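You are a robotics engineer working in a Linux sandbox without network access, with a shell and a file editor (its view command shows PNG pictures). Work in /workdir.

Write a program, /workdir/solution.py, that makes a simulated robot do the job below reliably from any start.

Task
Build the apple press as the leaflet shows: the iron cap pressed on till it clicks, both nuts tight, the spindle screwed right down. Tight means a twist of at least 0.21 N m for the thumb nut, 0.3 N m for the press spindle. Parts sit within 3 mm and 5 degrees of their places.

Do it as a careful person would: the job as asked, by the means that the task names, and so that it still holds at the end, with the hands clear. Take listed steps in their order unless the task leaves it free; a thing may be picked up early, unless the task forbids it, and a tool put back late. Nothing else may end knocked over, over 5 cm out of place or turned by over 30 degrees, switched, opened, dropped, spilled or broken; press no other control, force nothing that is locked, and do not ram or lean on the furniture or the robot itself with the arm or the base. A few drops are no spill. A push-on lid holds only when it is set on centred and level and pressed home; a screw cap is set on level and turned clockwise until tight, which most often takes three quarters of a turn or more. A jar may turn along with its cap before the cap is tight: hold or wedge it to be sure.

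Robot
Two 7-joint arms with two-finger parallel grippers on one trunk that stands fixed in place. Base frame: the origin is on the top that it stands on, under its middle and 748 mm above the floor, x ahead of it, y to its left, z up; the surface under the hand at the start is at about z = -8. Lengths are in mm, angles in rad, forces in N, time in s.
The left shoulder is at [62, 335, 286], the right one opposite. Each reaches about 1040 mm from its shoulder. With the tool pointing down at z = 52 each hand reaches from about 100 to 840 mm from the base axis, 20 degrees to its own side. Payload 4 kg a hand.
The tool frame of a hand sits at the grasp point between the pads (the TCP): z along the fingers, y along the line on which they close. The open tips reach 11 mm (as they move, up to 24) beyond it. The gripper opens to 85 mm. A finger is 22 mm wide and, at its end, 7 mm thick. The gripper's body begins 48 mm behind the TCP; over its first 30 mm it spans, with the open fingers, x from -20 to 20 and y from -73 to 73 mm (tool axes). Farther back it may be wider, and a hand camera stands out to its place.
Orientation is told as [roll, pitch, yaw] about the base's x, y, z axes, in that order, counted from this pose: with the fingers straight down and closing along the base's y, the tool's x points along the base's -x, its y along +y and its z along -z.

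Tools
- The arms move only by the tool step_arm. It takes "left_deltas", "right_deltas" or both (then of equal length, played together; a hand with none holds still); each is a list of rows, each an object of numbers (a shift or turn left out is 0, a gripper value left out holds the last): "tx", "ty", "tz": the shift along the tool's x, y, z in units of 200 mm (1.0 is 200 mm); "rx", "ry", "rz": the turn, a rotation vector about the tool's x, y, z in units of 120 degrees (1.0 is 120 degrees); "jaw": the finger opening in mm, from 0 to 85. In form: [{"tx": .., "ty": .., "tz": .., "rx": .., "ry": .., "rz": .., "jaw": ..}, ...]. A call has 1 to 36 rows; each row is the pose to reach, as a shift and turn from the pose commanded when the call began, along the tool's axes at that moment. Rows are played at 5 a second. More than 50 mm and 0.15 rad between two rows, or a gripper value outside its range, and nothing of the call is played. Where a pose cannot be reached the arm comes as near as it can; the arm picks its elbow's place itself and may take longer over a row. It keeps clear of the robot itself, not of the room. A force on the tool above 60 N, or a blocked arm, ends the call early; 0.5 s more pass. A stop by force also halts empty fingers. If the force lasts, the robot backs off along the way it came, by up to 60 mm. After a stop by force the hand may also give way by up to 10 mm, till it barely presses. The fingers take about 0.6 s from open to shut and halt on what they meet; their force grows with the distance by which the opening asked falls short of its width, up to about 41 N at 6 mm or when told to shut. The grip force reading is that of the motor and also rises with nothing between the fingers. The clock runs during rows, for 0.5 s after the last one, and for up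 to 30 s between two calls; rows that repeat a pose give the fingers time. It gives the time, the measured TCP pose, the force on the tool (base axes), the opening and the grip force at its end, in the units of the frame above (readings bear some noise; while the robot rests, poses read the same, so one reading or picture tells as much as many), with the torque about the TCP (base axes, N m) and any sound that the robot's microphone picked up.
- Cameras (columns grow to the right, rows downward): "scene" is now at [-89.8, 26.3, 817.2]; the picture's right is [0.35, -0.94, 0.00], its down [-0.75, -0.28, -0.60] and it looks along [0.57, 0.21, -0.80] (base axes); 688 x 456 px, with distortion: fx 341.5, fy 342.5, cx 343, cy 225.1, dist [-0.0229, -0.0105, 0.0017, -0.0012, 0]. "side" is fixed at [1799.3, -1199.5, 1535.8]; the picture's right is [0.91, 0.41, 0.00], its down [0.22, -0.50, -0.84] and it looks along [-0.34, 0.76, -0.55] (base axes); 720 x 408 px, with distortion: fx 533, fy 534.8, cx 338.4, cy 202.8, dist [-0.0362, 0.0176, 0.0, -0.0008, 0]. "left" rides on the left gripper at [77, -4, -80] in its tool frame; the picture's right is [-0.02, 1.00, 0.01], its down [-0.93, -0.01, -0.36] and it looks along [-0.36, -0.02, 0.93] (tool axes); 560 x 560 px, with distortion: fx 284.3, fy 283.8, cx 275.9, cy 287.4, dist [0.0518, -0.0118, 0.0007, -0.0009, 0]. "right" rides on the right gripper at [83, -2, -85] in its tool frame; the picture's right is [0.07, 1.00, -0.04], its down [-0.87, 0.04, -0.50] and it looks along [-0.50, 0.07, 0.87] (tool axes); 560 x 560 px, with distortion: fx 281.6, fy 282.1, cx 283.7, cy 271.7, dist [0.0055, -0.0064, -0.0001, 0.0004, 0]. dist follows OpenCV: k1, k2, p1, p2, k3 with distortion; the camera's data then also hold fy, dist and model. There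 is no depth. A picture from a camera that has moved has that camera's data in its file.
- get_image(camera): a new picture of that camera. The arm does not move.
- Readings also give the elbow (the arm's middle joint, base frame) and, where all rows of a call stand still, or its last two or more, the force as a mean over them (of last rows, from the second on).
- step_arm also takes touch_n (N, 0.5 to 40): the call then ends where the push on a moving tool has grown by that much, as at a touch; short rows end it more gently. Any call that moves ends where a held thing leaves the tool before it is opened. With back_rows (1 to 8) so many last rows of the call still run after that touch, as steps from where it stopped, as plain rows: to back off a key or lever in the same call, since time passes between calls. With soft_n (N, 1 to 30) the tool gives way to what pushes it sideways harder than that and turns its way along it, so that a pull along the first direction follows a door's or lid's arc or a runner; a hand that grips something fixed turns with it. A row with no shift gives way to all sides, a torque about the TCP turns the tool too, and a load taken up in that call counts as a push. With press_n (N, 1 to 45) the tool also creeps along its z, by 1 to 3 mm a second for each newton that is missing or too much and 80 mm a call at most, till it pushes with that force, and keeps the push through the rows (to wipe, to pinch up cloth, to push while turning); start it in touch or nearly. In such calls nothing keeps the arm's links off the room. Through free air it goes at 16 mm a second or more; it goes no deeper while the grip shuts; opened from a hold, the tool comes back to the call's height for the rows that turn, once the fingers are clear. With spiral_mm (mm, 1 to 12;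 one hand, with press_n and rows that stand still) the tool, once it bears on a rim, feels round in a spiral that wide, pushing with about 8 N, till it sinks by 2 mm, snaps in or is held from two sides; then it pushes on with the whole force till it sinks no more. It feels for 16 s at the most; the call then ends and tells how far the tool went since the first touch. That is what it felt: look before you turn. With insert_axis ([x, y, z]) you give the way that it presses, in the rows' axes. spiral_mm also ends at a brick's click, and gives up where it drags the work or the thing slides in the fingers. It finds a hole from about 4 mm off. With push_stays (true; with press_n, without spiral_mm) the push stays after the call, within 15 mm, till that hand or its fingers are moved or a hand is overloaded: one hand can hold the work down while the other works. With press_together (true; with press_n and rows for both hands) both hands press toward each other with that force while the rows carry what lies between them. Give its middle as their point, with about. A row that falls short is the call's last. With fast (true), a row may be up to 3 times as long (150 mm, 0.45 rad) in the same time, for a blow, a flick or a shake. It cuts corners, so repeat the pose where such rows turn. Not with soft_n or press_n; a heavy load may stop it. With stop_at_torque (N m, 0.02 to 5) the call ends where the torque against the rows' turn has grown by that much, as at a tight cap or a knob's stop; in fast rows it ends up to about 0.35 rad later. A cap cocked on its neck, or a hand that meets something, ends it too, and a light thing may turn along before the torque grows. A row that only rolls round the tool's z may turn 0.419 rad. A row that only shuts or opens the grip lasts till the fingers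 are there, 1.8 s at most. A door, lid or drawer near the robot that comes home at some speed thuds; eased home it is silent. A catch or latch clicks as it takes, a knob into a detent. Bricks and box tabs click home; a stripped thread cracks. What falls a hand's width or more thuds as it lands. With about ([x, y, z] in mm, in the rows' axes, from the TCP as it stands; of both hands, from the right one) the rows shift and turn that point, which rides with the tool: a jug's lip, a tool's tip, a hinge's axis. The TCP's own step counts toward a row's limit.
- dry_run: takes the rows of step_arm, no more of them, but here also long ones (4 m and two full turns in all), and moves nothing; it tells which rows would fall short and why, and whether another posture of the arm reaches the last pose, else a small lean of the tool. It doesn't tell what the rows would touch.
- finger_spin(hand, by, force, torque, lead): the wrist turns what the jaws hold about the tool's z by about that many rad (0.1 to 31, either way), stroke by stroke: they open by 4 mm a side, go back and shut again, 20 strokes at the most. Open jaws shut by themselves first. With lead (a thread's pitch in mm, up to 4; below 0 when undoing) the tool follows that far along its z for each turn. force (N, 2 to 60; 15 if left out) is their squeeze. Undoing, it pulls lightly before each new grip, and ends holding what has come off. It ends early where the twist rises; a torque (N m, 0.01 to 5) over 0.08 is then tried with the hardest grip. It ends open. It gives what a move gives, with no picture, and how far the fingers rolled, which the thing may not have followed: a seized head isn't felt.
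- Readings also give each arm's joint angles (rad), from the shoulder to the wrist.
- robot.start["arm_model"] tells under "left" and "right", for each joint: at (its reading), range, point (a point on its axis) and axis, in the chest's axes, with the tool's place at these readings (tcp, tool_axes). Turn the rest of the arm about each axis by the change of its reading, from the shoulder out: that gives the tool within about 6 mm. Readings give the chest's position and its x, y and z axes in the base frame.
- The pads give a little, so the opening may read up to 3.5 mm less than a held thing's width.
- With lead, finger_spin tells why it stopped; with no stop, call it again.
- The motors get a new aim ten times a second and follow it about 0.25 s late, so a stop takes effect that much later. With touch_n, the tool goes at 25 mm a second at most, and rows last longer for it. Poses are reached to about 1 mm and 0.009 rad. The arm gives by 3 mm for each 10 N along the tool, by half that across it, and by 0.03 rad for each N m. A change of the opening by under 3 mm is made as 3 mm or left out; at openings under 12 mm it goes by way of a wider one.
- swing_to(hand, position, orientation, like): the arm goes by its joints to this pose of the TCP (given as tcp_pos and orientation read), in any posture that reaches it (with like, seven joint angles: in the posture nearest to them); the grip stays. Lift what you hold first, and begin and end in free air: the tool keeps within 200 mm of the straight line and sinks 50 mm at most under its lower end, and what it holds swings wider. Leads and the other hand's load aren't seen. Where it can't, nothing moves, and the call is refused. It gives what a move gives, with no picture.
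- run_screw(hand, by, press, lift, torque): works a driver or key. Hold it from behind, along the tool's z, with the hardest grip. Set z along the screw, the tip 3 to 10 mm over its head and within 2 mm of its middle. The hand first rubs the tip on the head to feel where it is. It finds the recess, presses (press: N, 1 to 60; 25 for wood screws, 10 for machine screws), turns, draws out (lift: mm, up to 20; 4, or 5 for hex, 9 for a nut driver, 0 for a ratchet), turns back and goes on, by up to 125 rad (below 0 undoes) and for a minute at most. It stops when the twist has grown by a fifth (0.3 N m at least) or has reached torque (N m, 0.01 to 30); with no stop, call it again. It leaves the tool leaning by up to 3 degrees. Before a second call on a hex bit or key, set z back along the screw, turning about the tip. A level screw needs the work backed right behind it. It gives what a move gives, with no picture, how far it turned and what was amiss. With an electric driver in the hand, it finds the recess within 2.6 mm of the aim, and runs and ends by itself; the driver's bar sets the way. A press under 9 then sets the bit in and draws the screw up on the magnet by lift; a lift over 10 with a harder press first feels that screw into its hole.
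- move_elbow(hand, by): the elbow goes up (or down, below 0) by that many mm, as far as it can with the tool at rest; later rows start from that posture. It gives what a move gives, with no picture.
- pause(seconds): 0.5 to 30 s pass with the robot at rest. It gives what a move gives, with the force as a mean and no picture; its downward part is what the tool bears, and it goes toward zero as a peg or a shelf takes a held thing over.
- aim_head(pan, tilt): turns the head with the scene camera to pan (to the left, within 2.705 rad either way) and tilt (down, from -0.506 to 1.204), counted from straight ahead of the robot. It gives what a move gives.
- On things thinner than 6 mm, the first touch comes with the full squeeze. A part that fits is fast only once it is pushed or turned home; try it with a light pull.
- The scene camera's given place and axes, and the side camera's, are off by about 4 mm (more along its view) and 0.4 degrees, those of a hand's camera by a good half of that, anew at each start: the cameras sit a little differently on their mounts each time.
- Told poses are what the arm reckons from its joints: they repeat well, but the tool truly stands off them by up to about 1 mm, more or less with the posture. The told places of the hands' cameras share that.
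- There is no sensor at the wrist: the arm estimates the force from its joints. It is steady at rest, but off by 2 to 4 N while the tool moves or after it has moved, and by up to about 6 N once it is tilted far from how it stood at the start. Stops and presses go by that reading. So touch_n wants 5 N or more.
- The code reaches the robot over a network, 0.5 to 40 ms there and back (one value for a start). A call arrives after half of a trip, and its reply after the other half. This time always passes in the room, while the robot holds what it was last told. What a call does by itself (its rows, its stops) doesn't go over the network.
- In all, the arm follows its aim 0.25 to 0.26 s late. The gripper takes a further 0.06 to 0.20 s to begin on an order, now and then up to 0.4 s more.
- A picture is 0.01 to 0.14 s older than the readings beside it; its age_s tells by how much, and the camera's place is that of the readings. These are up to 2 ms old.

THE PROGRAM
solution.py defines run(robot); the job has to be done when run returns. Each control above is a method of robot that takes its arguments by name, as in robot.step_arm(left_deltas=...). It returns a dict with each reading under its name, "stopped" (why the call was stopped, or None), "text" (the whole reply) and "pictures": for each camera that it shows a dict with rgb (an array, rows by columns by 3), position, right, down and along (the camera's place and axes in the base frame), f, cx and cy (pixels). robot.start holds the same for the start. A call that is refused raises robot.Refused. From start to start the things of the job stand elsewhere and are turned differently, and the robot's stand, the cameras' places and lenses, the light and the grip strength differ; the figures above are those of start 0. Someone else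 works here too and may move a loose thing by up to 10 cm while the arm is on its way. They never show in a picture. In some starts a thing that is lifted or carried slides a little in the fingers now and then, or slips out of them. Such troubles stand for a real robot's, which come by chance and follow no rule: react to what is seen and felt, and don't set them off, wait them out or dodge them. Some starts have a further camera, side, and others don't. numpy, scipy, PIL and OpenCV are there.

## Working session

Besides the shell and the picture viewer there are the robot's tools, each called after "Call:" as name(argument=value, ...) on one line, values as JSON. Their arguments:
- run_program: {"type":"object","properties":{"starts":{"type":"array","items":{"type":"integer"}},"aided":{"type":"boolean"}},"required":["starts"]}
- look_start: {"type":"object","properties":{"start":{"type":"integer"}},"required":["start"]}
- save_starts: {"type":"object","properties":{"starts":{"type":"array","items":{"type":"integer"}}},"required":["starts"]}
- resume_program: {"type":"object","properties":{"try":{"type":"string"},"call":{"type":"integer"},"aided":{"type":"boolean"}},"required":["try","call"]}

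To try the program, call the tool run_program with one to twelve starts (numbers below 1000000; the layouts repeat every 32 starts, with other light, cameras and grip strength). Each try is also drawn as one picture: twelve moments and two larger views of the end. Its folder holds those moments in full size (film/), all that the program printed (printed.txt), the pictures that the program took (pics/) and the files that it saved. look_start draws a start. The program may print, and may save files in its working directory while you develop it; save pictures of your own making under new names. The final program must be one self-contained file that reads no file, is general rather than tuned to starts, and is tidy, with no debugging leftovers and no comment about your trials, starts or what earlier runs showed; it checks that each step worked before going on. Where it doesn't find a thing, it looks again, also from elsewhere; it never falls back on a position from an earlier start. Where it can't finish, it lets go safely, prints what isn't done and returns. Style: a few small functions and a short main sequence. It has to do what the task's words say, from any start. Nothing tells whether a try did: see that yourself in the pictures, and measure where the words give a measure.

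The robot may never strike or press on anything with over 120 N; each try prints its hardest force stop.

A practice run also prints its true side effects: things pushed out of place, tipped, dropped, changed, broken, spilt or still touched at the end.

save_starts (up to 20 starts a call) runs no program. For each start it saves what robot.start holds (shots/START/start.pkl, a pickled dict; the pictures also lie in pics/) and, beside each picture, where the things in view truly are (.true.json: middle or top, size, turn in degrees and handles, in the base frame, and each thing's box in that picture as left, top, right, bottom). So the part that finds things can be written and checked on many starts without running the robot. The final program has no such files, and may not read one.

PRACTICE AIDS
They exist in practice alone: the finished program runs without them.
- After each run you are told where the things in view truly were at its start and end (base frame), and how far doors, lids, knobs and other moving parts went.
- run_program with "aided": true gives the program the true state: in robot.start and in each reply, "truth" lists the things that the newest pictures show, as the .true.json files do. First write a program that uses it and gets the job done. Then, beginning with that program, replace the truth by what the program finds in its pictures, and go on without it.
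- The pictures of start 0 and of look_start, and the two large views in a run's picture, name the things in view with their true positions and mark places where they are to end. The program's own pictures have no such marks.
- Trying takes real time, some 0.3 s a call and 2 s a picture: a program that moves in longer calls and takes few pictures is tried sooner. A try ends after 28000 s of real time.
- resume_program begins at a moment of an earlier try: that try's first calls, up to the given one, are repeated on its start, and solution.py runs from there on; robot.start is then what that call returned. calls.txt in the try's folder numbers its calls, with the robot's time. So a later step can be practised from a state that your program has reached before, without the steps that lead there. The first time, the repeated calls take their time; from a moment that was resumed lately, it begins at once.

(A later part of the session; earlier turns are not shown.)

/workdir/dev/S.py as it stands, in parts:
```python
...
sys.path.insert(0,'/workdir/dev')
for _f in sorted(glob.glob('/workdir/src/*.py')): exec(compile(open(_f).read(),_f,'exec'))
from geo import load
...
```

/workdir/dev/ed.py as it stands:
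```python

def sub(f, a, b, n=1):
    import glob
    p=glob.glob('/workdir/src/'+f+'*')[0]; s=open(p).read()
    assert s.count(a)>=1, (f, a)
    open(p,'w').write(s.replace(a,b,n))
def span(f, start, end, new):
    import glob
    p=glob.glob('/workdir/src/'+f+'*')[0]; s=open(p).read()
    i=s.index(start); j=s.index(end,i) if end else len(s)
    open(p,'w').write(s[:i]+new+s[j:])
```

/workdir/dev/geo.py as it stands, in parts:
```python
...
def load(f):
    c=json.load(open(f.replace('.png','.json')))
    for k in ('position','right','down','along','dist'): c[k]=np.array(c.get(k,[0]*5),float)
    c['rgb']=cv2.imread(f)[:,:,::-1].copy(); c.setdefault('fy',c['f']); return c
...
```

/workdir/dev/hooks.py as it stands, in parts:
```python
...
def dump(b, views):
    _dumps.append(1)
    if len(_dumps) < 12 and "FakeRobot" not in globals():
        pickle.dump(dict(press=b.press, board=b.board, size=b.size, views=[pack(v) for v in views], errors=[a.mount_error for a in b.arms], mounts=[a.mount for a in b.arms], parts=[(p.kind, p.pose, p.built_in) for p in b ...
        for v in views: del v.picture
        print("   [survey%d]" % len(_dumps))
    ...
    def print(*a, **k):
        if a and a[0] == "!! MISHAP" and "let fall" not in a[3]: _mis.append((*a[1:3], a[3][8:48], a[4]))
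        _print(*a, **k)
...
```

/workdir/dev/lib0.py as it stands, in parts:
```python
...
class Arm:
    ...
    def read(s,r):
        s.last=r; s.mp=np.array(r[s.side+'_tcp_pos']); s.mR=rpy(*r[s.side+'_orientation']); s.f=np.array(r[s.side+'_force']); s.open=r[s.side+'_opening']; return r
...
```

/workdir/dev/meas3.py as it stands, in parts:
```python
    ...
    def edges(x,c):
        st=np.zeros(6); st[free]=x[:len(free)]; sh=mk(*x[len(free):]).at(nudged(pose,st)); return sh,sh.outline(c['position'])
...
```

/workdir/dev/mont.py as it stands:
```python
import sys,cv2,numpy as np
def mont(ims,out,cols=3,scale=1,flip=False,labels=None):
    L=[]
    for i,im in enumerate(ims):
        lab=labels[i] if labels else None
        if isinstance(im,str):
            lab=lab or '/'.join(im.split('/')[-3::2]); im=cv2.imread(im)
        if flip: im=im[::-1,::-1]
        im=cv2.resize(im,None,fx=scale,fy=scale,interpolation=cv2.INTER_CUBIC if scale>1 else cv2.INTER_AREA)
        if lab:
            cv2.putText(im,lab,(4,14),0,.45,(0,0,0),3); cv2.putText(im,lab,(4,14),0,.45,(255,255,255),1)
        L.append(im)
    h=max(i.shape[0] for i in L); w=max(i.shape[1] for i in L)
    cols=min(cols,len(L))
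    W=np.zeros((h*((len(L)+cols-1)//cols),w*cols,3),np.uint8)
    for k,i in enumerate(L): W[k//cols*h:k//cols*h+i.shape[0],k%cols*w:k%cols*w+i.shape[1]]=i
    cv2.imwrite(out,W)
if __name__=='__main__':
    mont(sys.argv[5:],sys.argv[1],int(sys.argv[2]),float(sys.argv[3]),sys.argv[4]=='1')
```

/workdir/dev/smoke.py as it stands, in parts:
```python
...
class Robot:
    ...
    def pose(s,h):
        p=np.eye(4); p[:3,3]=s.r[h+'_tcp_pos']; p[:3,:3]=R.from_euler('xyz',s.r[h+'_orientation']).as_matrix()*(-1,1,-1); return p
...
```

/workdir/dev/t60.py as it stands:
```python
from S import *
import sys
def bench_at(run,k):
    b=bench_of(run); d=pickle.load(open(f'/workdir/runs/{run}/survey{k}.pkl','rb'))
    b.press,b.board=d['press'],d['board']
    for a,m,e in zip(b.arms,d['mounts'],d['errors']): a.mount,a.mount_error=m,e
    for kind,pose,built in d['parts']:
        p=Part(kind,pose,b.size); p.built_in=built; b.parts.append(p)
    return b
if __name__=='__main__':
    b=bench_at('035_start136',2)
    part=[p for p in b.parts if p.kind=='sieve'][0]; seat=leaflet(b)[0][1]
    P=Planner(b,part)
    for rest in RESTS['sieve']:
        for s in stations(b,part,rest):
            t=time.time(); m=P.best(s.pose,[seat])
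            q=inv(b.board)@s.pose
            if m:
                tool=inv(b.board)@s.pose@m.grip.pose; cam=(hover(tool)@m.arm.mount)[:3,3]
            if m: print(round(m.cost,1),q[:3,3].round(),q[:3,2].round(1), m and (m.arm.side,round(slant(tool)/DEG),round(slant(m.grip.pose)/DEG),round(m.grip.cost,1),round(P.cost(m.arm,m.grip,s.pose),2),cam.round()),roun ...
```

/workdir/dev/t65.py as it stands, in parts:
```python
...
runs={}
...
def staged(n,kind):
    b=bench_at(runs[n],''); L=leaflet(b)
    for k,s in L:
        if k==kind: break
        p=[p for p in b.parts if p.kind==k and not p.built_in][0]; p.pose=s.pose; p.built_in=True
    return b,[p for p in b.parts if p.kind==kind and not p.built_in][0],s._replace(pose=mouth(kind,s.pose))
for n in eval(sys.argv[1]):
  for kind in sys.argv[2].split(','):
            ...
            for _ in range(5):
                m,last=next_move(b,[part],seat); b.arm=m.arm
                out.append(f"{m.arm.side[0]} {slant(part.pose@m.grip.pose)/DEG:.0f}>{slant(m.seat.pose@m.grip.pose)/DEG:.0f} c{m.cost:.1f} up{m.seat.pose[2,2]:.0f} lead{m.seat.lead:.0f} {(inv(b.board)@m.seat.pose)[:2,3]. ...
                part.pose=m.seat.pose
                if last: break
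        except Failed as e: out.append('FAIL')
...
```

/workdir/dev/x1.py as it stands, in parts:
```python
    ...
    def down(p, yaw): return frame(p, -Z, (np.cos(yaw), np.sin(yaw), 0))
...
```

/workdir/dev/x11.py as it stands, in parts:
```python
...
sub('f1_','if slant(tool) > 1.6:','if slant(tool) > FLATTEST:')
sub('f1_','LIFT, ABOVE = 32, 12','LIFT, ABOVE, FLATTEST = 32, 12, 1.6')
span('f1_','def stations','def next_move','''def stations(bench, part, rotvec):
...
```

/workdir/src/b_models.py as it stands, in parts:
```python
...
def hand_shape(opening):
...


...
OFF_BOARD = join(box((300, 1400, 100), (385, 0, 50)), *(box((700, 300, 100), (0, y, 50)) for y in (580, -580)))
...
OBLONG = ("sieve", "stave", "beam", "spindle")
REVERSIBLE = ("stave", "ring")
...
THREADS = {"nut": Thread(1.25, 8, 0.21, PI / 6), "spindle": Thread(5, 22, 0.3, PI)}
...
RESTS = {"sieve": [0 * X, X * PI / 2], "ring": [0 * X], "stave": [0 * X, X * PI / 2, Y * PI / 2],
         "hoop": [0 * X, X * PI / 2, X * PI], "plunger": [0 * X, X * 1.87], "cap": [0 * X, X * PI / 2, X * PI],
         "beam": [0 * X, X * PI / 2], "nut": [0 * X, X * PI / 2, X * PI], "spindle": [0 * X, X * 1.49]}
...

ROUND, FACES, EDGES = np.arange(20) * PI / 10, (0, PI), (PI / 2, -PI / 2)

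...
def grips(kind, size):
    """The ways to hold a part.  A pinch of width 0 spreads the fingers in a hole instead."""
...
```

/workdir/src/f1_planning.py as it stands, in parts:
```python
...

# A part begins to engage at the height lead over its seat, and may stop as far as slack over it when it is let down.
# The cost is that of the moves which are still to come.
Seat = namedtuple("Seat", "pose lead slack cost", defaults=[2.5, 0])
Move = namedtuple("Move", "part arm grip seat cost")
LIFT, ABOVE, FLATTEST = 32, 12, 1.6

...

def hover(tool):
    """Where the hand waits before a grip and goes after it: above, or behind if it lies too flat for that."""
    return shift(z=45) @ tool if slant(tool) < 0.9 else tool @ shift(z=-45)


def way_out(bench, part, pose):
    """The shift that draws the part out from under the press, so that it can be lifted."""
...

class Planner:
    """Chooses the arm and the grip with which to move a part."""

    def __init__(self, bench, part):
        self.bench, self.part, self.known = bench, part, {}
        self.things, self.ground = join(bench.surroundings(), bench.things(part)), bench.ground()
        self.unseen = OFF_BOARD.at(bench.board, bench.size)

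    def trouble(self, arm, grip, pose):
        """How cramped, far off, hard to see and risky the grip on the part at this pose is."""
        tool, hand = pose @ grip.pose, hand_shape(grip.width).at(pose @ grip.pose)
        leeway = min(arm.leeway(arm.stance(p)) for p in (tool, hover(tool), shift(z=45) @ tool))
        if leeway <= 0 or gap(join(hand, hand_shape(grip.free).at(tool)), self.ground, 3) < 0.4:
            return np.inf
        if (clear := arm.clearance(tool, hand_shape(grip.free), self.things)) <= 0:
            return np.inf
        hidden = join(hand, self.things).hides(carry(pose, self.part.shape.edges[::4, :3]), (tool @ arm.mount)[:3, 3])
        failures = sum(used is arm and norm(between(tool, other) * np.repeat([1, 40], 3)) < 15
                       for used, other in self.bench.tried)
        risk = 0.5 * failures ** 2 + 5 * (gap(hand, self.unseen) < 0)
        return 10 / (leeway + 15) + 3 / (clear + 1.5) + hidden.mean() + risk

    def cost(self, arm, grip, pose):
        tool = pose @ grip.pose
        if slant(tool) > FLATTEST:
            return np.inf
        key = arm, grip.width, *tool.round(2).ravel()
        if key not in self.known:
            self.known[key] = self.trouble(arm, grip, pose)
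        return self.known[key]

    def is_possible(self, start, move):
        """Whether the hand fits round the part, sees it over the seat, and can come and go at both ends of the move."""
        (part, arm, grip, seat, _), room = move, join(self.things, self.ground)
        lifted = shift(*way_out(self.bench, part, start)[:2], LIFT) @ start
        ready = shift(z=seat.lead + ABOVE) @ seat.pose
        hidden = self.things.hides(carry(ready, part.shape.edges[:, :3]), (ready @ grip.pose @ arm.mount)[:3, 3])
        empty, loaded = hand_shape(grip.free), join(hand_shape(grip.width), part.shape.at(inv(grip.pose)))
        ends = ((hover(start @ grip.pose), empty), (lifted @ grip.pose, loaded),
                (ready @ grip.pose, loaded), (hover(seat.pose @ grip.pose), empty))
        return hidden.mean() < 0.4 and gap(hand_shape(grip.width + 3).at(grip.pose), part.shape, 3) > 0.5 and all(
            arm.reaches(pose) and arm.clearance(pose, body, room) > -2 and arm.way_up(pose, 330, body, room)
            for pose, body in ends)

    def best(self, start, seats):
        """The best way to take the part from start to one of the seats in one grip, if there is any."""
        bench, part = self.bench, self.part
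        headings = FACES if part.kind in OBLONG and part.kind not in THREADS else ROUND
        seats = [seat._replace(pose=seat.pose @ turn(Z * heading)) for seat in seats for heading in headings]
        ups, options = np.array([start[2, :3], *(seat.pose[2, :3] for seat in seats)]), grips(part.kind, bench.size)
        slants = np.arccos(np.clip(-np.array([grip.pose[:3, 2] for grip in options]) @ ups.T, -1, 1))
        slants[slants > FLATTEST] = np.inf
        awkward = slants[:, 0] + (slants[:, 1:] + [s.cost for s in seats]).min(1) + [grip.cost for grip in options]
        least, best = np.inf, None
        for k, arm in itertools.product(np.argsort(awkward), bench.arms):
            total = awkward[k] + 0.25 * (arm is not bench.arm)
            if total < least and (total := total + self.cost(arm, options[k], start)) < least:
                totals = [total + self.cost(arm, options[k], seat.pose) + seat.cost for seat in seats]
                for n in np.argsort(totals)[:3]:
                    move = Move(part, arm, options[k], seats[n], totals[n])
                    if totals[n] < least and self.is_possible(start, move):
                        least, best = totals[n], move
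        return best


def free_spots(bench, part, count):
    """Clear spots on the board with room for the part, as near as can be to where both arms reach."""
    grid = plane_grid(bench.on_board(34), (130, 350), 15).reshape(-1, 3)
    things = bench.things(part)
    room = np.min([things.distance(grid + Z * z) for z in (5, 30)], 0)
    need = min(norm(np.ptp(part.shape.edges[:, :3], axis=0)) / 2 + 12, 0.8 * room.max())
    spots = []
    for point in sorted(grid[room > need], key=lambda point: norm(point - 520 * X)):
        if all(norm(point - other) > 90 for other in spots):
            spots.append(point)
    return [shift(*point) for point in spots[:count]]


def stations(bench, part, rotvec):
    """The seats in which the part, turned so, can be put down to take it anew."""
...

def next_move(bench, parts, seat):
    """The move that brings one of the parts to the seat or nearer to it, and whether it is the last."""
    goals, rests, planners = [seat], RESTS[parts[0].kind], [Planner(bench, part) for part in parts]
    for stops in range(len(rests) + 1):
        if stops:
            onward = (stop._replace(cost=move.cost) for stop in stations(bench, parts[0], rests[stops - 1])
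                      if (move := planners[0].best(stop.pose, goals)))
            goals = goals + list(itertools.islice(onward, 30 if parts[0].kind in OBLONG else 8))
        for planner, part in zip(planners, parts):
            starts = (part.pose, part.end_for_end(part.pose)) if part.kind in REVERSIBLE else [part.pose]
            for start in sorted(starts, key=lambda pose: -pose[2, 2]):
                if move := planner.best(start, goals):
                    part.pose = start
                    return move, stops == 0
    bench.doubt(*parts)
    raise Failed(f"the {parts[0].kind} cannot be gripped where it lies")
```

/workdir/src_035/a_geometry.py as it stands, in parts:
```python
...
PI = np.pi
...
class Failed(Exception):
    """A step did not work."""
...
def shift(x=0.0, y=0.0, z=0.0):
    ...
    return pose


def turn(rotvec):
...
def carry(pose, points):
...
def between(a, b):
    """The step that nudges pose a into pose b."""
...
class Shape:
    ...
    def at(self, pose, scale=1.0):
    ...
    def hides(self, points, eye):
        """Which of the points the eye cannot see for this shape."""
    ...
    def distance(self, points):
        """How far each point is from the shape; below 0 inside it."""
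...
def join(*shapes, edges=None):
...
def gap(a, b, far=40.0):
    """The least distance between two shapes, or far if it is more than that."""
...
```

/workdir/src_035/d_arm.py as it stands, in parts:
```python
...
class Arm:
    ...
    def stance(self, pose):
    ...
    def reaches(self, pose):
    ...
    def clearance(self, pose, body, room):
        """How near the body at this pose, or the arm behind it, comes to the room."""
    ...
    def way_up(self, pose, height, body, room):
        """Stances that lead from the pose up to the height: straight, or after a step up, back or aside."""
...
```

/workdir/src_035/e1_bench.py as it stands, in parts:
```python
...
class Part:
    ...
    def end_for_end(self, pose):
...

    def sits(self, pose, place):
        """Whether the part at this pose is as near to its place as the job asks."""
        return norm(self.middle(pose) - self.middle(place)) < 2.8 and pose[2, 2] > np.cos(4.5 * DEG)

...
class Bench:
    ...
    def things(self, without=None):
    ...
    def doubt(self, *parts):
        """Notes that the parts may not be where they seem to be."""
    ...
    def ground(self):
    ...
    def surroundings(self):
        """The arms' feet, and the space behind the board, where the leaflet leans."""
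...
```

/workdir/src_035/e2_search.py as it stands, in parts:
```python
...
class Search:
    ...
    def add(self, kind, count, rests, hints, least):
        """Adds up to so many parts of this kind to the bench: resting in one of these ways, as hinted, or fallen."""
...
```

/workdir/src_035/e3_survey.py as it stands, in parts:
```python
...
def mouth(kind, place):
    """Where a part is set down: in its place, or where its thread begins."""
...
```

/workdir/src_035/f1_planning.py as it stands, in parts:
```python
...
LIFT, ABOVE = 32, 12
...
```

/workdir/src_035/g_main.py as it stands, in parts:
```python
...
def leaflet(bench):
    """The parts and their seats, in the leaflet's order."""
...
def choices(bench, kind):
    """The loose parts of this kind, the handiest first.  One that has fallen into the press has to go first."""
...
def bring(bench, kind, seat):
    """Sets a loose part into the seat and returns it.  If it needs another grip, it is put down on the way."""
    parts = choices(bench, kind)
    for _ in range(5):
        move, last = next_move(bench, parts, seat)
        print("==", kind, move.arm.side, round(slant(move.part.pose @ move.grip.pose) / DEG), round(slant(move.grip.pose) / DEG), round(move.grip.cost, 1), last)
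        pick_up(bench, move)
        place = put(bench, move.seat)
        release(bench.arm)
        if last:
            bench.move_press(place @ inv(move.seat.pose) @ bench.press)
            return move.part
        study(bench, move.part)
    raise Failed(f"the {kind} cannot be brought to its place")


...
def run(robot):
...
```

```bash
cd /workdir/dev; cat drops.py; (timeout 570 python3 t65.py '[4,8]' stave,hoop,plunger > /tmp/a0 2>&1 & timeout 570 python3 t65.py '[4,8]' cap,beam,nut,spindle > /tmp/a1 2>&1; wait); cat /tmp/a0 /tmp/a1
```

```text
# ---- practice harness: lets parts go on purpose, to exercise the recovery
RATE = {"stave": 0.17}
_state = dict(rng=None, left=None, jaw=None)
_play = Arm.play
def _dropping(self, poses, **options):
    b = _state["bench"]
    if _state["left"] is None or not self.held:
        return _play(self, poses, **options)
    if _state["left"] >= len(poses) or "press_n" in options:
        _state["left"] -= len(poses)
        return _play(self, poses, **options)
    k, _state["left"] = max(_state["left"], 0), None
    if k > 30:
        _play(self, poses[:k - 20], **options); poses, k = poses[k - 20:], 20
    rows = self.rows(list(poses[:k + 2]) + [poses[:k + 2][-1]] * 2)
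    for r in rows[k:]: r["jaw"] = float(self.grip.free)
    self.note(self.robot.step_arm(**{f"{self.side}_deltas": rows}))
    print("!! LET FALL", self.held.kind, self.reply["time_s"], carry(inv(b.press), self.pose[:3, 3]).round())
    _events.append((self.reply["time_s"], "FALL " + self.held.kind))
    self.note(self.robot.step_arm(**{f"{self.side}_deltas": self.rows([self.pose])}))
    self.held = None
    raise Failed("let fall")
_binit = Bench.__init__
def _bi(self, robot):
    _binit(self, robot); _state["bench"] = self
    _state["rng"] = np.random.default_rng(int(robot.start["pictures"]["left"]["rgb"].sum()))
    Arm.play = _dropping
Bench.__init__ = _bi
_do = do_step
def do_step(bench, number):
    kind, rng = leaflet(bench)[number][0], _state["rng"]
    _state["left"] = int(rng.integers(4, 34)) if rng.random() < RATE.get(kind, 0.35) else None
    try: _do(bench, number)
    except (Failed, bench.robot.Refused) as e:
        print("!! GAVE UP", number, kind); _events.append((number, "GAVE UP " + kind))
        if kind in ("plunger", "beam") or sum("GAVE UP" in e[1] for e in _events) > 1: raise
def screw_down(bench, part, place):
    pass
_confirm = confirm
def confirm(bench, part, place):
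    if part.kind in THREADS: part.built_in = True
    else: _confirm(bench, part, place)
4 stave [1.6 0.  0. ] l 0>0 c20.7 up0 lead0 [195. 225.] | r 45>45 c12.1 up1 lead20 [-52.   0.] 59
4 stave [0.  1.6 0. ] l 0>0 c9.6 up0 lead0 [68. 76.] | l 45>45 c5.4 up1 lead20 [-52.   0.] 145
4 hoop [1.6 0.  0. ] l 73>30 c4.6 up1 lead14 [0. 0.] 4
4 hoop [3.1 0.  0. ] FAIL 41
4 plunger [1.9 0.  0. ] l 37>75 c9.4 up1 lead0 [-97. 160.] | l 0>0 c2.4 up1 lead110 [0. 0.] 22
8 stave [1.6 0.  0. ] l 0>0 c23.5 up0 lead0 [104. 117.] | l 45>45 c15.1 up1 lead18 [  63. -301.] | l 0>0 c2.7 up1 lead20 [-53.   0.] 96
8 stave [0.  1.6 0. ] l 45>45 c5.6 up1 lead20 [-53.   0.] 8
8 hoop [1.6 0.  0. ] r 45>45 c5.4 up1 lead14 [0. 0.] 5
8 hoop [3.1 0.  0. ] FAIL 49
8 plunger [1.9 0.  0. ] l 2>17 c13.5 up-0 lead0 [-65. 122.] | l 64>45 c5.4 up1 lead110 [0. 0.] 78
4 cap [1.6 0.  0. ] l 30>60 c4.4 up1 lead10 [0. 0.] 3
4 cap [3.1 0.  0. ] r 30>60 c21.7 up0 lead0 [  83. -117.] | l 35>60 c6.5 up1 lead10 [0. 0.] 121
4 beam [1.6 0.  0. ] l 0>0 c23.8 up0 lead0 [-107.  193.] | l 60>90 c16.8 up1 lead28 [0. 0.] 43
4 nut [1.6 0.  0. ] r 15>75 c4.9 up1 lead6 [ 0. 93.] 3
4 nut [3.1 0.  0. ] FAIL 231
4 spindle [1.5 0.  0. ] l 0>85 c5.7 up1 lead15 [0. 0.] 3
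8 cap [1.6 0.  0. ] l 0>0 c8.3 up0 lead0 [-103. -218.] | l 45>45 c4.3 up1 lead10 [0. 0.] 104
```

```bash
cd /workdir/dev; sed -i "s#glob.glob('/workdir/src/\*.py')#glob.glob('/workdir/'+__import__('os').environ.get('SRC','src')+'/*.py')#" S.py; sed -i 's/c{m.cost:.1f}/c{getattr(m,"cost",0):.1f}/; s/{getattr(m,"cost",0):.1f}/{(m[4:] or [0])[0]:.1f}/' t65.py; (SRC=src_035 timeout 570 python3 t65.py '[4,8]' hoop,cap > /tmp/a0 2>&1 & SRC=src_035 timeout 570 python3 t65.py '[4,8,0,5]' nut > /tmp/a1 2>&1; wait); cat /tmp/a0 /tmp/a1
```

```text
4 hoop [1.6 0.  0. ] l 62>30 c0.0 up1 lead14 [0. 0.] 5
4 hoop [3.1 0.  0. ] FAIL 52
4 cap [1.6 0.  0. ] l 30>60 c0.0 up1 lead10 [0. 0.] 4
4 cap [3.1 0.  0. ] r 30>60 c0.0 up0 lead0 [  83. -117.] | l 35>60 c0.0 up1 lead10 [0. 0.] 136
8 hoop [1.6 0.  0. ] r 45>45 c0.0 up1 lead14 [0. 0.] 6
8 hoop [3.1 0.  0. ] FAIL 69
8 cap [1.6 0.  0. ] l 0>0 c0.0 up0 lead0 [-104. -213.] | l 30>60 c0.0 up1 lead10 [0. 0.] 72
8 cap [3.1 0.  0. ] FAIL 102
4 nut [1.6 0.  0. ] r 15>75 c0.0 up1 lead6 [ 0. 93.] 4
4 nut [3.1 0.  0. ] FAIL 178
8 nut [1.6 0.  0. ] l 0>90 c0.0 up1 lead6 [ 0. 93.] 2
8 nut [3.1 0.  0. ] l 0>0 c0.0 up-1 lead0 [   8. -215.] | r 30>60 c0.0 up0 lead0 [   9. -222.] | l 18>90 c0.0 up1 lead6 [ 0. 93.] 143
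0 nut [1.6 0.  0. ] l 0>90 c0.0 up1 lead6 [ 0. 93.] 2
0 nut [3.1 0.  0. ] FAIL 96
5 nut [1.6 0.  0. ] l 0>90 c0.0 up1 lead6 [ 0. 89.] 3
5 nut [3.1 0.  0. ] l 30>60 c0.0 up0 lead0 [103.  72.] | r 18>90 c0.0 up1 lead6 [ 0. 89.] 67
```

```bash
cd /workdir; for f in runs/0[123][0-9]_*/printed.txt; do awk -v F=${f:5:12} '/MISHAP/{m=($0~/slipped|let fall/)?substr($0,1,70):""} /LET FALL/{lf=$4} m&&/ found /{ print F, (m~/let fall/?"dropped":"slipped"), $0; m=""}' $f; done | grep -v stave | sed 's/  */ /g' | awk '{k=$4; $1=$1; print k, $0}' | sort | cut -c1-130
```

```text
beam 026_start100 dropped found beam 0.6 1 [646. -99. 21.] [0. 0. 1.]
beam 028_start69/ slipped found beam 0.62 0.73 [ 815. -219. 14.] [-0. 0. 1.]
beam 029_start119 dropped found beam 0.7 0.57 [ 884. -196. 3.] [-0. -0.04 -1. ] next 0
beam 029_start69/ dropped found beam 0.68 0.73 [ 822. -221. 14.] [-0. 0. 1.] next 0
cap 029_start108 dropped found cap 0.68 0.8 [635. 312. 15.] [-0. -0. 1.] next 0
cap 029_start120 dropped found cap 0.64 0.8 [578. 249. 18.] [-0. 0. 1.] next 0
hoop 029_start119 dropped found hoop 0.59 0.77 [317. 63. 5.] [ 0. -0. -1.] next 0
nut 026_start102 dropped found nut 0.44 1.0 [677. 102. 13.] [0. 0. 1.]
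nut 026_start102 dropped found nut 0.55 1 [644. 122. 13.] [ 0. -0. 1.]
nut 029_start101 dropped found nut 0.29 0.8 [ 584. -154. 18.] [-0.97 0.26 0. ] next 0
nut 029_start116 dropped found nut 0.45 0.73 [552. 134. 8.] [0. 0. 1.] next 0
nut 029_start117 dropped found nut 0.51 0.8 [628. 253. 18.] [ 0. -0. -1.] next 0
nut 029_start118 dropped found nut 0.55 0.8 [424. 140. 11.] [-0. -0. 1.] next 0
nut 030_start73/ slipped found nut 0.31 0.73 [756. 174. 12.] [-0.09 -0.54 -0.84] next 0
nut 030_start73/ slipped found nut 0.42 0.77 [681. 130. 16.] [ 0. -0. 1.] next 0.31
nut 035_start143 slipped found nut 0.4 0.77 [717. 141. 17.] [ 0. -0. -1.] next 0
plunger 026_start100 dropped found plunger 0.39 1.0 [450. 529. 32.] [ 0. -0.16 0.99]
plunger 026_start100 dropped found plunger 0.4 1.0 [450. 529. 32.] [ 0. -0.16 0.99]
plunger 026_start102 dropped found plunger 0.68 1 [482. 321. 33.] [-0. -0. 1.]
plunger 029_start115 dropped found plunger 0.35 0.67 [217. 216. 29.] [-0. -0. 1.] next 0
plunger 029_start115 dropped found plunger 0.55 0.73 [286. 169. 29.] [-0. -0. 1.] next 0
plunger 029_start118 dropped found plunger 0.38 0.73 [312. 230. 42.] [-0.58 0.76 -0.3 ] next 0
plunger 029_start69/ dropped found plunger 0.44 0.73 [312. 213. 41.] [ 0.44 0.85 -0.3 ] next 0
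ring 026_start109 dropped found ring 0.77 1 [675. 121. 11.] [-0. 0. 1.]
ring 029_start108 dropped found ring 0.74 0.8 [610. 235. 12.] [-0. -0. -1.] next 0
ring 029_start109 dropped found ring 0.77 0.8 [615. 76. 11.] [ 0. 0. -1.] next 0
ring 029_start116 dropped found ring 0.69 0.77 [595. 320. 27.] [-0.49 -0.04 0.87] next 0
ring 029_start119 dropped found ring 0.68 0.8 [490. 138. 5.] [ 0. 0. -1.] next 0
ring 029_start121 dropped found ring 0.77 0.8 [657. 450. 13.] [-0. 0. -1.] next 0
ring 029_start122 dropped found ring 0.85 0.8 [512. 130. 18.] [-0.19 0.21 0.96] next 0
sieve 026_start103 dropped found sieve 0.49 1.0 [642. 362. 27.] [ 0. -0. 1.]
sieve 027_start109 dropped found sieve 0.63 1 [668. 65. 9.] [ 0. 1. -0.]
sieve 027_start112 dropped found sieve 0.47 1 [621. 177. 27.] [-0. -0. 1.]
sieve 029_start109 dropped found sieve 0.47 0.73 [797. 130. 23.] [ 1. -0. -0.] next 0
sieve 035_start136 slipped found sieve 0.46 0.8 [655. 307. 6.] [0. 1. 0.] next 0
sieve 035_start136 slipped found sieve 0.59 0.73 [ 425. -103. 6.] [ 0. -1. -0.] next 0
spindle 026_start100 dropped found spindle 0.29 1.0 [558. 471. 21.] [-0.06 1. 0.08]
spindle 026_start100 dropped found spindle 0.32 1.0 [559. 472. 21.] [-0.06 1. 0.08]
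spindle 026_start102 dropped found spindle 0.39 1.0 [551. 375. 17.] [-0.06 1. 0.08]
spindle 026_start102 dropped found spindle 0.4 1.0 [551. 375. 17.] [-0.06 1. 0.08]
spindle 026_start102 dropped found spindle 0.42 1.0 [554. 376. 17.] [-0.06 1. 0.08]
spindle 026_start102 dropped found spindle 0.43 1.0 [554. 380. 17.] [-0.06 1. 0.08]
spindle 026_start102 dropped found spindle 0.5 1 [ 486. -124. 37.] [0.42 0.9 0.15]
spindle 026_start106 dropped found spindle 0.45 1 [541. 628. 12.] [ 0.17 0.92 -0.34]
spindle 029_start101 dropped found spindle 0.28 0.73 [303. 308. 10.] [-0.28 0.94 0.2 ] next 0.08
spindle 029_start108 dropped found spindle 0.32 0.8 [536. 483. 18.] [-0.06 0.96 0.27] next 0
spindle 029_start108 slipped found spindle 0.29 0.77 [535. 484. 18.] [-0.06 0.96 0.27] next 0
spindle 029_start115 dropped found spindle 0.32 0.8 [321. 305. 13.] [-0.06 0.99 0.09] next 0
spindle 029_start118 dropped found spindle 0.31 0.73 [279. 318. 16.] [-0.06 0.99 0.09] next 0
spindle 029_start118 dropped found spindle 0.33 0.73 [279. 318. 16.] [-0.06 0.99 0.09] next 0
spindle 029_start120 dropped found spindle 0.32 0.77 [479. 498. 21.] [-0.06 0.99 0.09] next 0.13
spindle 029_start120 dropped found spindle 0.33 0.77 [479. 498. 21.] [-0.06 0.99 0.09] next 0
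spindle 029_start120 dropped found spindle 0.37 0.8 [492. 329. 21.] [ 0.13 -0.99 0.09] next 0
spindle 029_start121 dropped found spindle 0.32 0.73 [601. 550. 19.] [-0.06 0.99 0.09] next 0.16
spindle 029_start121 dropped found spindle 0.33 0.77 [600. 551. 19.] [-0.06 0.99 0.09] next 0.11
spindle 029_start69/ dropped found spindle 0.38 0.8 [359. 208. 14.] [0.13 0.99 0.09] next 0
```

```bash
cd /workdir/dev; cat > x12.py <<'EOF'
from ed import *
span('f1_','# A part begins','LIFT, ABOVE','''# A part begins to engage at the height lead over its seat, and may stop as far as slack over it when it is let down.
# A seat's cost is that of the moves which are still to come.
Seat = namedtuple("Seat", "pose lead slack cost", defaults=[0, 2.5, 0])
Move = namedtuple("Move", "part arm grip start seat cost")
''')
span('f1_','class Planner','def free_spots','''class Planner:
    """Chooses the arm and the grip with which to move a part."""

    def __init__(self, bench, part):
        self.bench, self.part, self.known = bench, part, {}
        self.things, self.ground = join(bench.surroundings(), bench.things(part)), bench.ground()
        self.room, self.unseen = join(self.things, self.ground), OFF_BOARD.at(bench.board, bench.size)

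    def trouble(self, arm, grip, pose):
        """How cramped, far off, hard to see and risky the grip on the part at this pose is."""
        tool = pose @ grip.pose
        points = carry(tool, hand_shape(grip.width).edges[:, :3])
        if self.ground.distance(points[[points[:, 2].argmin()]]) < 0.4 or not arm.reaches(tool):
            return np.inf
        leeway = min(arm.leeway(arm.stance(p)) for p in (tool, hover(tool), shift(z=45) @ tool))
        hand = hand_shape(grip.width).at(tool)
        if leeway <= 0 or gap(join(hand, hand_shape(grip.free).at(tool)), self.ground, 3) < 0.4:
            return np.inf
        if (clear := arm.clearance(tool, hand_shape(grip.free), self.things)) <= 0:
            return np.inf
        hidden = join(hand, self.things).hides(carry(pose, self.part.shape.edges[::4, :3]), (tool @ arm.mount)[:3, 3])
        failures = sum(used is arm and norm(between(tool, other) * np.repeat([1, 40], 3)) < 15
                       for used, other in self.bench.tried)
        risk = 0.5 * failures ** 2 + 5 * (gap(hand, self.unseen) < 0)
        return 10 / (leeway + 15) + 3 / (clear + 1.5) + hidden.mean() + risk

    def cost(self, arm, grip, pose):
        key = arm, grip.width, (pose @ grip.pose).tobytes()
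        if key not in self.known:
            self.known[key] = self.trouble(arm, grip, pose)
        return self.known[key]

    def has_access(self, arm, grip, pose, lifted):
        """Whether the hand can come and go: empty at the part in this pose, and with the part where it is lifted."""
        loaded = join(hand_shape(grip.width), self.part.shape.at(inv(grip.pose)))
        ends = (hover(pose @ grip.pose), hand_shape(grip.free)), (lifted @ grip.pose, loaded)
        return all(arm.reaches(tool) and arm.clearance(tool, body, self.room) > -2
                   and arm.way_up(tool, 330, body, self.room) for tool, body in ends)

    def can_take(self, arm, grip, start):
        lifted = shift(*way_out(self.bench, self.part, start.pose)[:2], LIFT) @ start.pose
        fits = gap(hand_shape(grip.width + 3).at(grip.pose), self.part.shape, 3) > 0.5
        return fits and self.has_access(arm, grip, start.pose, lifted)

    def can_put(self, arm, grip, seat):
        ready = shift(z=seat.lead + ABOVE) @ seat.pose
        hidden = self.things.hides(carry(ready, self.part.shape.edges[:, :3]), (ready @ grip.pose @ arm.mount)[:3, 3])
        return hidden.mean() < 0.4 and self.has_access(arm, grip, seat.pose, ready)

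    def cheapest(self, arm, grip, seats, dues, limit, can_do):
        """The seat at which the grip can be used at the least cost on top of the seat's due, and the sum of both."""
        costs = [due + self.cost(arm, grip, seat.pose) if due < limit else np.inf for seat, due in zip(seats, dues)]
        return next(((seats[k], costs[k]) for k in np.argsort(costs)
                     if costs[k] < limit and can_do(arm, grip, seats[k])), (None, np.inf))

    def best(self, pose, seats):
        """The best way to take the part from this pose to one of the seats in one grip, if there is any."""
        bench, part, options = self.bench, self.part, grips(self.part.kind, self.bench.size)
        headings = FACES if part.kind in OBLONG and part.kind not in THREADS else ROUND
        starts = [Seat(start) for start in part.alike(pose)]
        seats = [seat._replace(pose=seat.pose @ turn(Z * heading)) for seat in seats for heading in headings]
        taking, putting, least, best = awkwardness(options, starts), awkwardness(options, seats), np.inf, None
        order = np.argsort(taking.min(1) + putting.min(1) + [grip.cost for grip in options])
        for k, arm in itertools.product(order, bench.arms):
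            grip, due = options[k], options[k].cost + 0.25 * (arm is not bench.arm)
            start, due = self.cheapest(arm, grip, starts, due + taking[k], least - min(*putting[k], 99), self.can_take)
            if start:
                seat, cost = self.cheapest(arm, grip, seats, due + putting[k], least, self.can_put)
                if seat:
                    least, best = cost, Move(part, arm, grip, start.pose, seat, cost)
        return best


''')
sub('f1_','''def hover(tool):''','''def awkwardness(options, seats):
    """For each grip and seat, the seat's cost and how far the hand is from upright there."""
    ups = np.array([seat.pose[2, :3] for seat in seats])
    slants = np.arccos(np.clip([-ups @ grip.pose[:3, 2] for grip in options], -1, 1))
    return np.where(slants < 1.6, slants, np.inf) + [seat.cost for seat in seats]


def hover(tool):''')
sub('f1_','LIFT, ABOVE, FLATTEST = 32, 12, 1.6','LIFT, ABOVE = 32, 12')
sub('f1_','''        order = np.argsort(taking.min(1) + putting.min(1) + [grip.cost for grip in options])
        for k, arm in itertools.product(order, bench.arms):''','''        bounds = taking.min(1) + putting.min(1) + [grip.cost for grip in options]
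        for k, arm in itertools.product(np.argsort(bounds)[:np.isfinite(bounds).sum()], bench.arms):''')
sub('f1_','min(*putting[k], 99)','putting[k].min()')
span('f1_','def next_move',None,'''def next_move(bench, parts, seat):
    """The move that brings one of the parts to the seat, or to a station on the way there."""
    goals, planners = [seat], [Planner(bench, part) for part in parts]
    for rest in (None, *RESTS[parts[0].kind]):
        if rest is not None:
            goals += [station._replace(cost=move.cost) for station in stations(bench, parts[0], rest)
                      if (move := planners[0].best(station.pose, goals))]
        for planner, part in zip(planners, parts):
            if move := planner.best(part.pose, goals):
                part.pose = move.start
                return move
    bench.doubt(*parts)
    raise Failed(f"the {parts[0].kind} cannot be gripped where it lies")


''')
sub('g_','''        move, last = next_move(bench, parts, seat)''','''        move = next_move(bench, parts, seat)''')
sub('g_','round(move.grip.cost, 1), last)','round(move.grip.cost, 1), not move.seat.cost, round(move.cost, 1), (inv(bench.board) @ move.seat.pose)[:3, 3].round())')
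sub('g_','        if last:','        if not move.seat.cost:')
sub('e1_','''    def sits(self''','''    def alike(self, pose):
        """The poses in which the part looks as it does in this one."""
        ends = (pose, self.end_for_end(pose)) if self.kind in REVERSIBLE else [pose]
        return [end @ turn(Z * heading) for end in ends for heading in (FACES if self.kind in OBLONG else ROUND)]

    def sits(self''')
span('b_','ROUND, FACES, EDGES','Grip = ','''ROUND, FACES = np.arange(20) * PI / 10, (0, PI)


def level_pinches(height, headings=(0,), radius=0):
    return [turn(Z * heading) @ shift(0, radius, height) for heading in headings]


# Where a part can be pinched: the places, with y across the fingers, the width there,
# how far the tips must at least reach beyond the place, and how awkward the pinch is.
PINCHES = {
    "sieve": [(level_pinches(40), 4, 5, 0), (level_pinches(36, [PI / 2]), 33, -10, 2),
              (level_pinches(27, [PI / 2]), 33, -10, 2.3), (level_pinches(10, [PI / 2]), 33, 0, 4),
              ([shift(z=22) @ turn(X * side) for side in (PI / 2, -PI / 2)], 44, 0, 5)],
    "ring": [(level_pinches(12.5), 0, 8, 0), (level_pinches(5, radius=29.5), 31, 0, 1)],
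    "stave": [(level_pinches(105), 9, 0, 0), (level_pinches(102, [PI / 2]), 25.8, -7, 2),
              *((level_pinches(z), 9, 0, 5 - z / 30) for z in (85, 70, 55)),
              *((level_pinches(z, [PI / 2]), 25.8, -7, 5 - z / 30) for z in (85, 70, 55))],
    "hoop": [(level_pinches(17, radius=57.5), 16, 5, 0), (level_pinches(2, radius=63), 6, 3, 2)],
    "plunger": [(level_pinches(102), 28, 5, 0), (level_pinches(70), 28, 5, 1)],
    "cap": [(level_pinches(12.5), 35.8, 3, 0), (level_pinches(7.3), 35.8, 0, 2)],
    "beam": [(level_pinches(12.5), 29.6, 3, 0), ([shift(x, 0, 10.5) for x in (25, -25)], 29.6, 3, 3),
             ([shift(x, 0, 7) @ turn(X * side) for x in (30, -30) for side in (PI / 2, -PI / 2)], 14, 5, 3),
             (level_pinches(22, ROUND[:10]), 28, 4, 4)],
    "nut": [(level_pinches(13.5), 29, 5, 0), (level_pinches(6.3), 29, 0, 2)],
    "spindle": [(level_pinches(78), 21.8, 5, 0.8), (level_pinches(78, (0.27, -0.27)), 21.8, 5, 0),
                (level_pinches(50, np.add(PI / 2, (0, 0.1, -0.1, 0.35, -0.35))), 11.5, 4, 1),
                ([shift(x, 0, 76.2) @ turn(X * (side + lean))
                  for x in (25, -25) for side in (PI / 2, -PI / 2) for lean in (0.08, -0.08)], 11.5, 4, 3)],
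}
''')
EOF
PYTHONPATH=. python3 x12.py; grep -n 'EDGES\|round_axis' ../src/*.py
python3 - <<'EOF'
import re
s=open('t65.py').read()
s=s.replace("m,last=next_move(b,[part],seat); b.arm=m.arm","m=next_move(b,[part],seat); last=not m.seat.cost; b.arm=m.arm").replace("{(m[4:] or [0])[0]:.1f}","{m.cost:.1f}").replace("for n in eval","if __name__=='__main__':\n for n in eval")
open('t65.py','w').write(s)
EOF
cat > t66.py <<'EOF'
# the planned tool poses of a whole normal build
from t65 import *
import os
out={}
for n in sorted(runs)[::int(sys.argv[1])]:
    b=bench_at(runs[n],''); t=time.time()
    for p in b.parts: p.studied=True
    for i,(k,s) in enumerate(leaflet(b)):
        try: m=next_move(b,choices(b,k),s._replace(pose=mouth(k,s.pose)))
        except Failed as e: print(n,k,e); continue
        if len(m)==2: m=m[0]
        out[n,i]=(k,m.arm.side,m.part.pose@m.grip.pose,m.seat.pose@m.grip.pose)
        b.arm=m.arm; m.part.pose=s.pose; m.part.built_in=True
    print(n,round(time.time()-t),end='; ',flush=True)
    pickle.dump(out,open('/tmp/plan_'+os.environ.get('SRC','src'),'wb'))
EOF
(SRC=src_035 timeout 560 python3 t66.py 2 > /tmp/a0 2>&1 & timeout 560 python3 t66.py 2 > /tmp/a1 2>&1; wait); cat /tmp/a0; echo; cat /tmp/a1
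```

```text
0 21; 4 25; 6 23; 8 21; 10 22; 12 26; 14 20; 16 24; 18 28; 20 24; 22 31; 24 22; 26 29; 28 24; 30 25; 
0 26; 4 35; 6 28; 8 26; 10 25; 12 36; 14 28; 16 34; 18 36; 20 29; 22 37; 24 29; 26 36; 28 29; 30 31; 
```

```bash
cd /workdir/dev; cat > t67.py <<'EOF'
from S import *
a,b=(pickle.load(open('/tmp/plan_'+s,'rb')) for s in ('src_035','src'))
same=0
for k in a:
    d=[norm(between(x,y)*np.repeat([1,57],3)) for x,y in zip(a[k][2:],b[k][2:])]
    if max(d)>0.1 or a[k][1]!=b[k][1]: print(k,a[k][:2],b[k][1],np.round(d,1))
    else: same+=1
print(same,len(a),len(b))
EOF
python3 t67.py; (timeout 550 python3 t65.py '[4,8]' sieve,stave,hoop,plunger > /tmp/a0 2>&1 & timeout 550 python3 t65.py '[4,8]' nut,cap,beam,spindle > /tmp/a1 2>&1; wait); cat /tmp/a0 /tmp/a1
```

```text
(0, 1) ('ring', 'left') left [ 89.5 161.2]
(0, 3) ('stave', 'left') left [  0.  179.1]
(0, 10) ('stave', 'left') left [  0.  179.1]
(0, 13) ('plunger', 'left') left [89.5 71.6]
(0, 15) ('beam', 'left') left [179.1 179.1]
(4, 1) ('ring', 'left') left [ 89.5 161.2]
(4, 3) ('stave', 'left') left [179.1 179.1]
(4, 7) ('stave', 'left') left [179.1   0. ]
(4, 8) ('stave', 'right') right [179.1   0. ]
(4, 11) ('stave', 'right') right [179.1 179.1]
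(4, 13) ('plunger', 'left') left [ 0.  35.8]
(4, 14) ('cap', 'left') left [17.9  0. ]
(4, 15) ('beam', 'right') left [46.3 46.3]
(4, 17) ('nut', 'left') left [71.6  0. ]
(6, 1) ('ring', 'left') left [ 17.9 143.3]
(6, 6) ('stave', 'left') left [179.1   0. ]
(6, 7) ('stave', 'right') right [179.1   0. ]
(6, 9) ('stave', 'right') right [  0.  179.1]
(6, 10) ('stave', 'right') right [179.1   0. ]
(6, 13) ('plunger', 'left') left [17.9 35.8]
(6, 15) ('beam', 'right') right [  0.  179.1]
(6, 16) ('nut', 'left') left [  0.  179.1]
(6, 17) ('nut', 'left') left [  0.  179.1]
(8, 3) ('stave', 'left') left [179.1 179.1]
(8, 13) ('plunger', 'left') left [143.3   0. ]
(8, 14) ('cap', 'left') left [161.2  71.6]
(8, 15) ('beam', 'right') right [179.1 179.1]
(8, 17) ('nut', 'left') left [17.9  0. ]
(10, 0) ('sieve', 'left') left [179.1   0. ]
(10, 1) ('ring', 'left') left [ 35.8 143.3]
(10, 3) ('stave', 'left') left [  0.  179.1]
(10, 11) ('stave', 'left') left [  0.  179.1]
(10, 14) ('cap', 'left') left [143.3  71.6]
(10, 17) ('nut', 'left') left [53.7  0. ]
(12, 1) ('ring', 'left') left [89.5 35.8]
(12, 14) ('cap', 'left') left [ 90.6 179.1]
(12, 15) ('beam', 'right') right [  0.  179.1]
(14, 1) ('ring', 'left') left [  0.  143.3]
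(14, 10) ('stave', 'left') left [  0.  179.1]
(14, 13) ('plunger', 'left') left [71.6 71.6]
(14, 14) ('cap', 'left') left [35.8  0. ]
(14, 15) ('beam', 'left') left [  0.  179.1]
(16, 1) ('ring', 'left') left [89.5 35.8]
(16, 9) ('stave', 'right') right [179.1 179.1]
(16, 10) ('stave', 'right') right [179.1   0. ]
(16, 14) ('cap', 'left') left [17.9 89.5]
(18, 1) ('ring', 'left') left [125.3  35.8]
(18, 3) ('stave', 'right') right [  0.  179.1]
(18, 9) ('stave', 'right') right [  0.  179.1]
(18, 13) ('plunger', 'right') right [ 53.7 107.4]
(18, 14) ('cap', 'left') right [77.3 77.3]
(18, 16) ('nut', 'left') left [161.2   0. ]
(20, 1) ('ring', 'left') left [89.5 35.8]
(20, 13) ('plunger', 'left') left [ 0.  71.6]
(20, 14) ('cap', 'left') left [108.2 179.1]
(20, 17) ('nut', 'left') left [53.7  0. ]
(20, 18) ('spindle', 'left') left [ 95.8 152.4]
(22, 1) ('ring', 'left') left [ 17.9 179.1]
(22, 3) ('stave', 'right') right [179.1 179.1]
(22, 10) ('stave', 'right') right [179.1 179.1]
(22, 18) ('spindle', 'right') right [ 95.5 152.2]
(24, 1) ('ring', 'left') left [ 35.8 143.3]
(24, 14) ('cap', 'left') left [89.5 71.6]
(24, 16) ('nut', 'left') left [  0.  179.1]
(26, 1) ('ring', 'left') left [125.3  17.9]
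(26, 3) ('stave', 'right') right [  0.  179.1]
(26, 13) ('plunger', 'right') right [89.5  0. ]
(26, 14) ('cap', 'right') right [71.6 71.6]
(26, 15) ('beam', 'right') right [6. 6.]
(26, 17) ('nut', 'right') right [143.3 179.1]
(28, 0) ('sieve', 'left') left [179.1   0. ]
(28, 1) ('ring', 'left') left [89.5 35.8]
(28, 10) ('stave', 'left') left [179.1 179.1]
(28, 14) ('cap', 'left') left [35.8  0. ]
(28, 16) ('nut', 'left') left [  0.  179.1]
(30, 0) ('sieve', 'left') left [179.1   0. ]
(30, 1) ('ring', 'left') left [35.8 35.8]
(30, 2) ('stave', 'left') left [179.1   0. ]
(30, 10) ('stave', 'right') right [179.1   0. ]
(30, 13) ('plunger', 'left') left [53.7  0. ]
(30, 14) ('cap', 'left') left [35.8  0. ]
(30, 18) ('spindle', 'left') left [ 96.4 180.3]
203 285 285
4 sieve [1.6 0.  0. ] r 0>0 c24.7 up0 lead0 [-109.   67.] | l 30>60 c14.4 up1 lead0 [143.  40.] | l 0>0 c2.5 up1 lead20 [85.  0.] 146
4 stave [1.6 0.  0. ] l 0>0 c18.8 up0 lead0 [195. 225.] | r 45>45 c12.1 up1 lead20 [-52.   0.] 106
4 nut [1.6 0.  0. ] r 15>75 c4.9 up1 lead6 [ 0. 93.] 3
4 nut [3.1 0.  0. ] r 30>60 c13.6 up0 lead0 [ 143. -102.] | l 15>75 c4.4 up1 lead6 [ 0. 93.] 239
4 cap [1.6 0.  0. ] l 30>60 c4.4 up1 lead10 [0. 0.] 2
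```

```bash
cd /workdir/dev; sed -n '/    def hides/,/^def /p' ../src/a_geometry.py; cat > t68.py <<'EOF'
from t65 import *
import cProfile,pstats
for kind in ('sieve','ring','stave','cap','beam','nut'):
    b,part,seat=staged(10,kind); P=Planner(b,part); m=P.best(part.pose,[seat]); g,arm=m.grip,m.arm
    for nm,base in (('start',part.pose),('seat',seat.pose)):
      for pose in part.alike(base)[:20:1 if kind in OBLONG else 5][:4 if kind not in OBLONG else 2]:
        tool=pose@g.pose; hand=hand_shape(g.width).at(tool)
        print(kind,nm,round(arm.leeway(arm.stance(tool))),round(arm.stance(tool)[6],1),round(arm.clearance(tool,hand_shape(g.free),P.things),1),round(join(hand,P.things).hides(carry(pose,part.shape.edges[::4,:3]),(tool@arm.mount)[:3,3]).mean(),2),round(P.cost(arm,g,pose),2))
b,part,seat=staged(4,'stave'); P=Planner(b,part); S_=stations(b,part,Y*PI/2); G=[seat]+[s._replace(cost=2.5) for s in stations(b,part,0*X)]
cProfile.run("[print(m and round(m.cost,1),end=' ') for s in S_[::8] for m in [P.best(s.pose,G)]]",'/tmp/prof'); pstats.Stats('/tmp/prof').sort_stats('cumtime').print_stats(16)
EOF
python3 t68.py | cut -c1-150
```

```text
    def hides(self, points, eye):
        """Which of the points the eye cannot see for this shape."""
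        p = self.local(points)
        d = self.local(eye) - p + 1e-7
        half, bore = self.half[:, None] - 0.25, self.bore[:, None]
        ends = (-half - p) / d, (half - p) / d
        enter, leave = np.minimum(*ends).max(2).clip(0), np.maximum(*ends).min(2).clip(None, 1)
        a, b, c = ((u[..., :2] * v[..., :2]).sum(2) for u, v in ((d, d), (p, d), (p, p)))
        outer, inner = (np.sqrt(np.maximum(b * b - a * (c - r * r), 0)) for r in (half[..., 0], bore + 0.25))
        enter = np.where(bore < 0, enter, np.maximum(enter, (-b - outer) / a))
        leave = np.where(bore < 0, leave, np.minimum(leave, (-b + outer) / a))
        in_bore = (bore > 0) & (enter > (-b - inner) / a) & (leave < (-b + inner) / a)
        return ((enter < leave) & ~in_bore).any(0)

    def distance(self, points):
        """How far each point is from the shape; below 0 inside it."""
        p = np.abs(self.local(points))
        out = p - self.half[:, None]
        tubes = self.bore >= 0
        radius, bore = np.hypot(p[tubes, :, 0], p[tubes, :, 1]), self.bore[tubes, None]
        out[tubes, :, 0] = radius - self.half[tubes, :1]
        out[tubes, :, 1] = np.where(bore > 0, bore - radius, -np.inf)
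        return (norm(out.clip(0), axis=2) + out.max(2).clip(None, 0)).min(0)


def join(*shapes, edges=None):
sieve start 106 -1.5 14.1 1.0 1.28
sieve start 106 1.7 14.1 1.0 1.28
sieve seat 122 -1.7 10.6 1.0 1.32
sieve seat 122 1.4 10.5 1.0 1.32
ring start 111 0.2 40.0 1.0 1.15
ring start 111 -1.3 40.0 1.0 1.15
ring start -3 -2.9 40.0 1.0 inf
ring start 111 1.8 40.0 1.0 1.15
ring seat 73 -0.2 2.4 1.0 1.87
ring seat 73 -1.8 -1.4 1.0 inf
ring seat -9 2.9 2.4 1.0 inf
ring seat 73 1.4 -1.4 1.0 inf
stave start 93 -2.2 23.4 1.0 1.22
stave start 93 1.0 23.4 1.0 1.22
stave seat 108 1.3 35.7 1.0 1.16
stave seat 108 -1.8 40.0 1.0 1.15
cap start 80 0.2 26.9 1.0 1.22
cap start 80 -1.4 26.9 1.0 6.22
cap start -9 -2.9 26.9 1.0 inf
cap start 80 1.8 26.9 1.0 6.22
cap seat 135 -0.2 12.4 1.0 1.28
cap seat 135 -1.8 12.4 1.0 1.28
cap seat -9 2.9 12.4 1.0 inf
cap seat 135 1.4 12.4 1.0 1.28
beam start 52 -0.5 40.0 1.0 1.22
beam start 2 2.9 1.7 1.0 7.52
beam seat 46 -0.8 20.5 1.0 1.36
beam seat -83 2.5 5.4 1.0 inf
nut start 85 -0.3 25.3 1.0 1.22
nut start 85 -1.9 28.2 1.0 1.21
nut start 10 2.8 25.3 1.0 1.51
nut start 85 1.3 28.2 1.0 1.21
nut seat 164 0.0 13.4 1.0 1.26
nut seat 164 -1.6 15.7 1.0 1.23
nut seat -45 -3.1 13.4 1.0 inf
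nut seat 164 1.6 15.7 1.0 1.23
None 5.5 21.0 Tue Jan  5 16:49:06 2027    /tmp/prof

         25941730 function calls (25918189 primitive calls) in 36.396 seconds

   Ordered by: cumulative time
   List reduced from 185 to 16 due to restriction <16>

   ncalls  tottime  percall  cumtime  percall filename:lineno(function)
        1    0.000    0.000   36.397   36.397 {built-in method builtins.exec}
        1    0.000    0.000   36.397   36.397 <string>:1(<module>)
        3    0.033    0.011   36.396   12.132 /workdir/src/f1_planning.py:90(best)
     6498    0.044    0.000   36.312    0.006 /workdir/src/f1_planning.py:84(cheapest)
     6498    0.004    0.000   20.488    0.003 {built-in method builtins.next}
     6950    0.013    0.000   20.485    0.003 /workdir/src/f1_planning.py:87(<genexpr>)
      450    0.006    0.000   20.293    0.045 /workdir/src/f1_planning.py:74(can_take)
2436/1527    0.005    0.000   20.196    0.013 {built-in method builtins.all}
      477    0.006    0.000   19.990    0.042 /workdir/src/f1_planning.py:67(has_access)
     1406    0.006    0.000   19.926    0.014 /workdir/src/f1_planning.py:71(<genexpr>)
    13980    0.131    0.000   18.812    0.001 /workdir/src/d_arm.py:130(clearance)
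      904    0.026    0.000   17.962    0.020 /workdir/src/d_arm.py:159(way_up)
    20298    2.890    0.000   16.417    0.001 /workdir/src/a_geometry.py:172(gap)
    19226    0.070    0.000   15.730    0.001 /workdir/src/f1_planning.py:61(cost)
    16968    0.182    0.000   15.641    0.001 /workdir/src/f1_planning.py:43(trouble)
     2727    0.004    0.000   15.440    0.006 /workdir/src/d_arm.py:167(<genexpr>)
```

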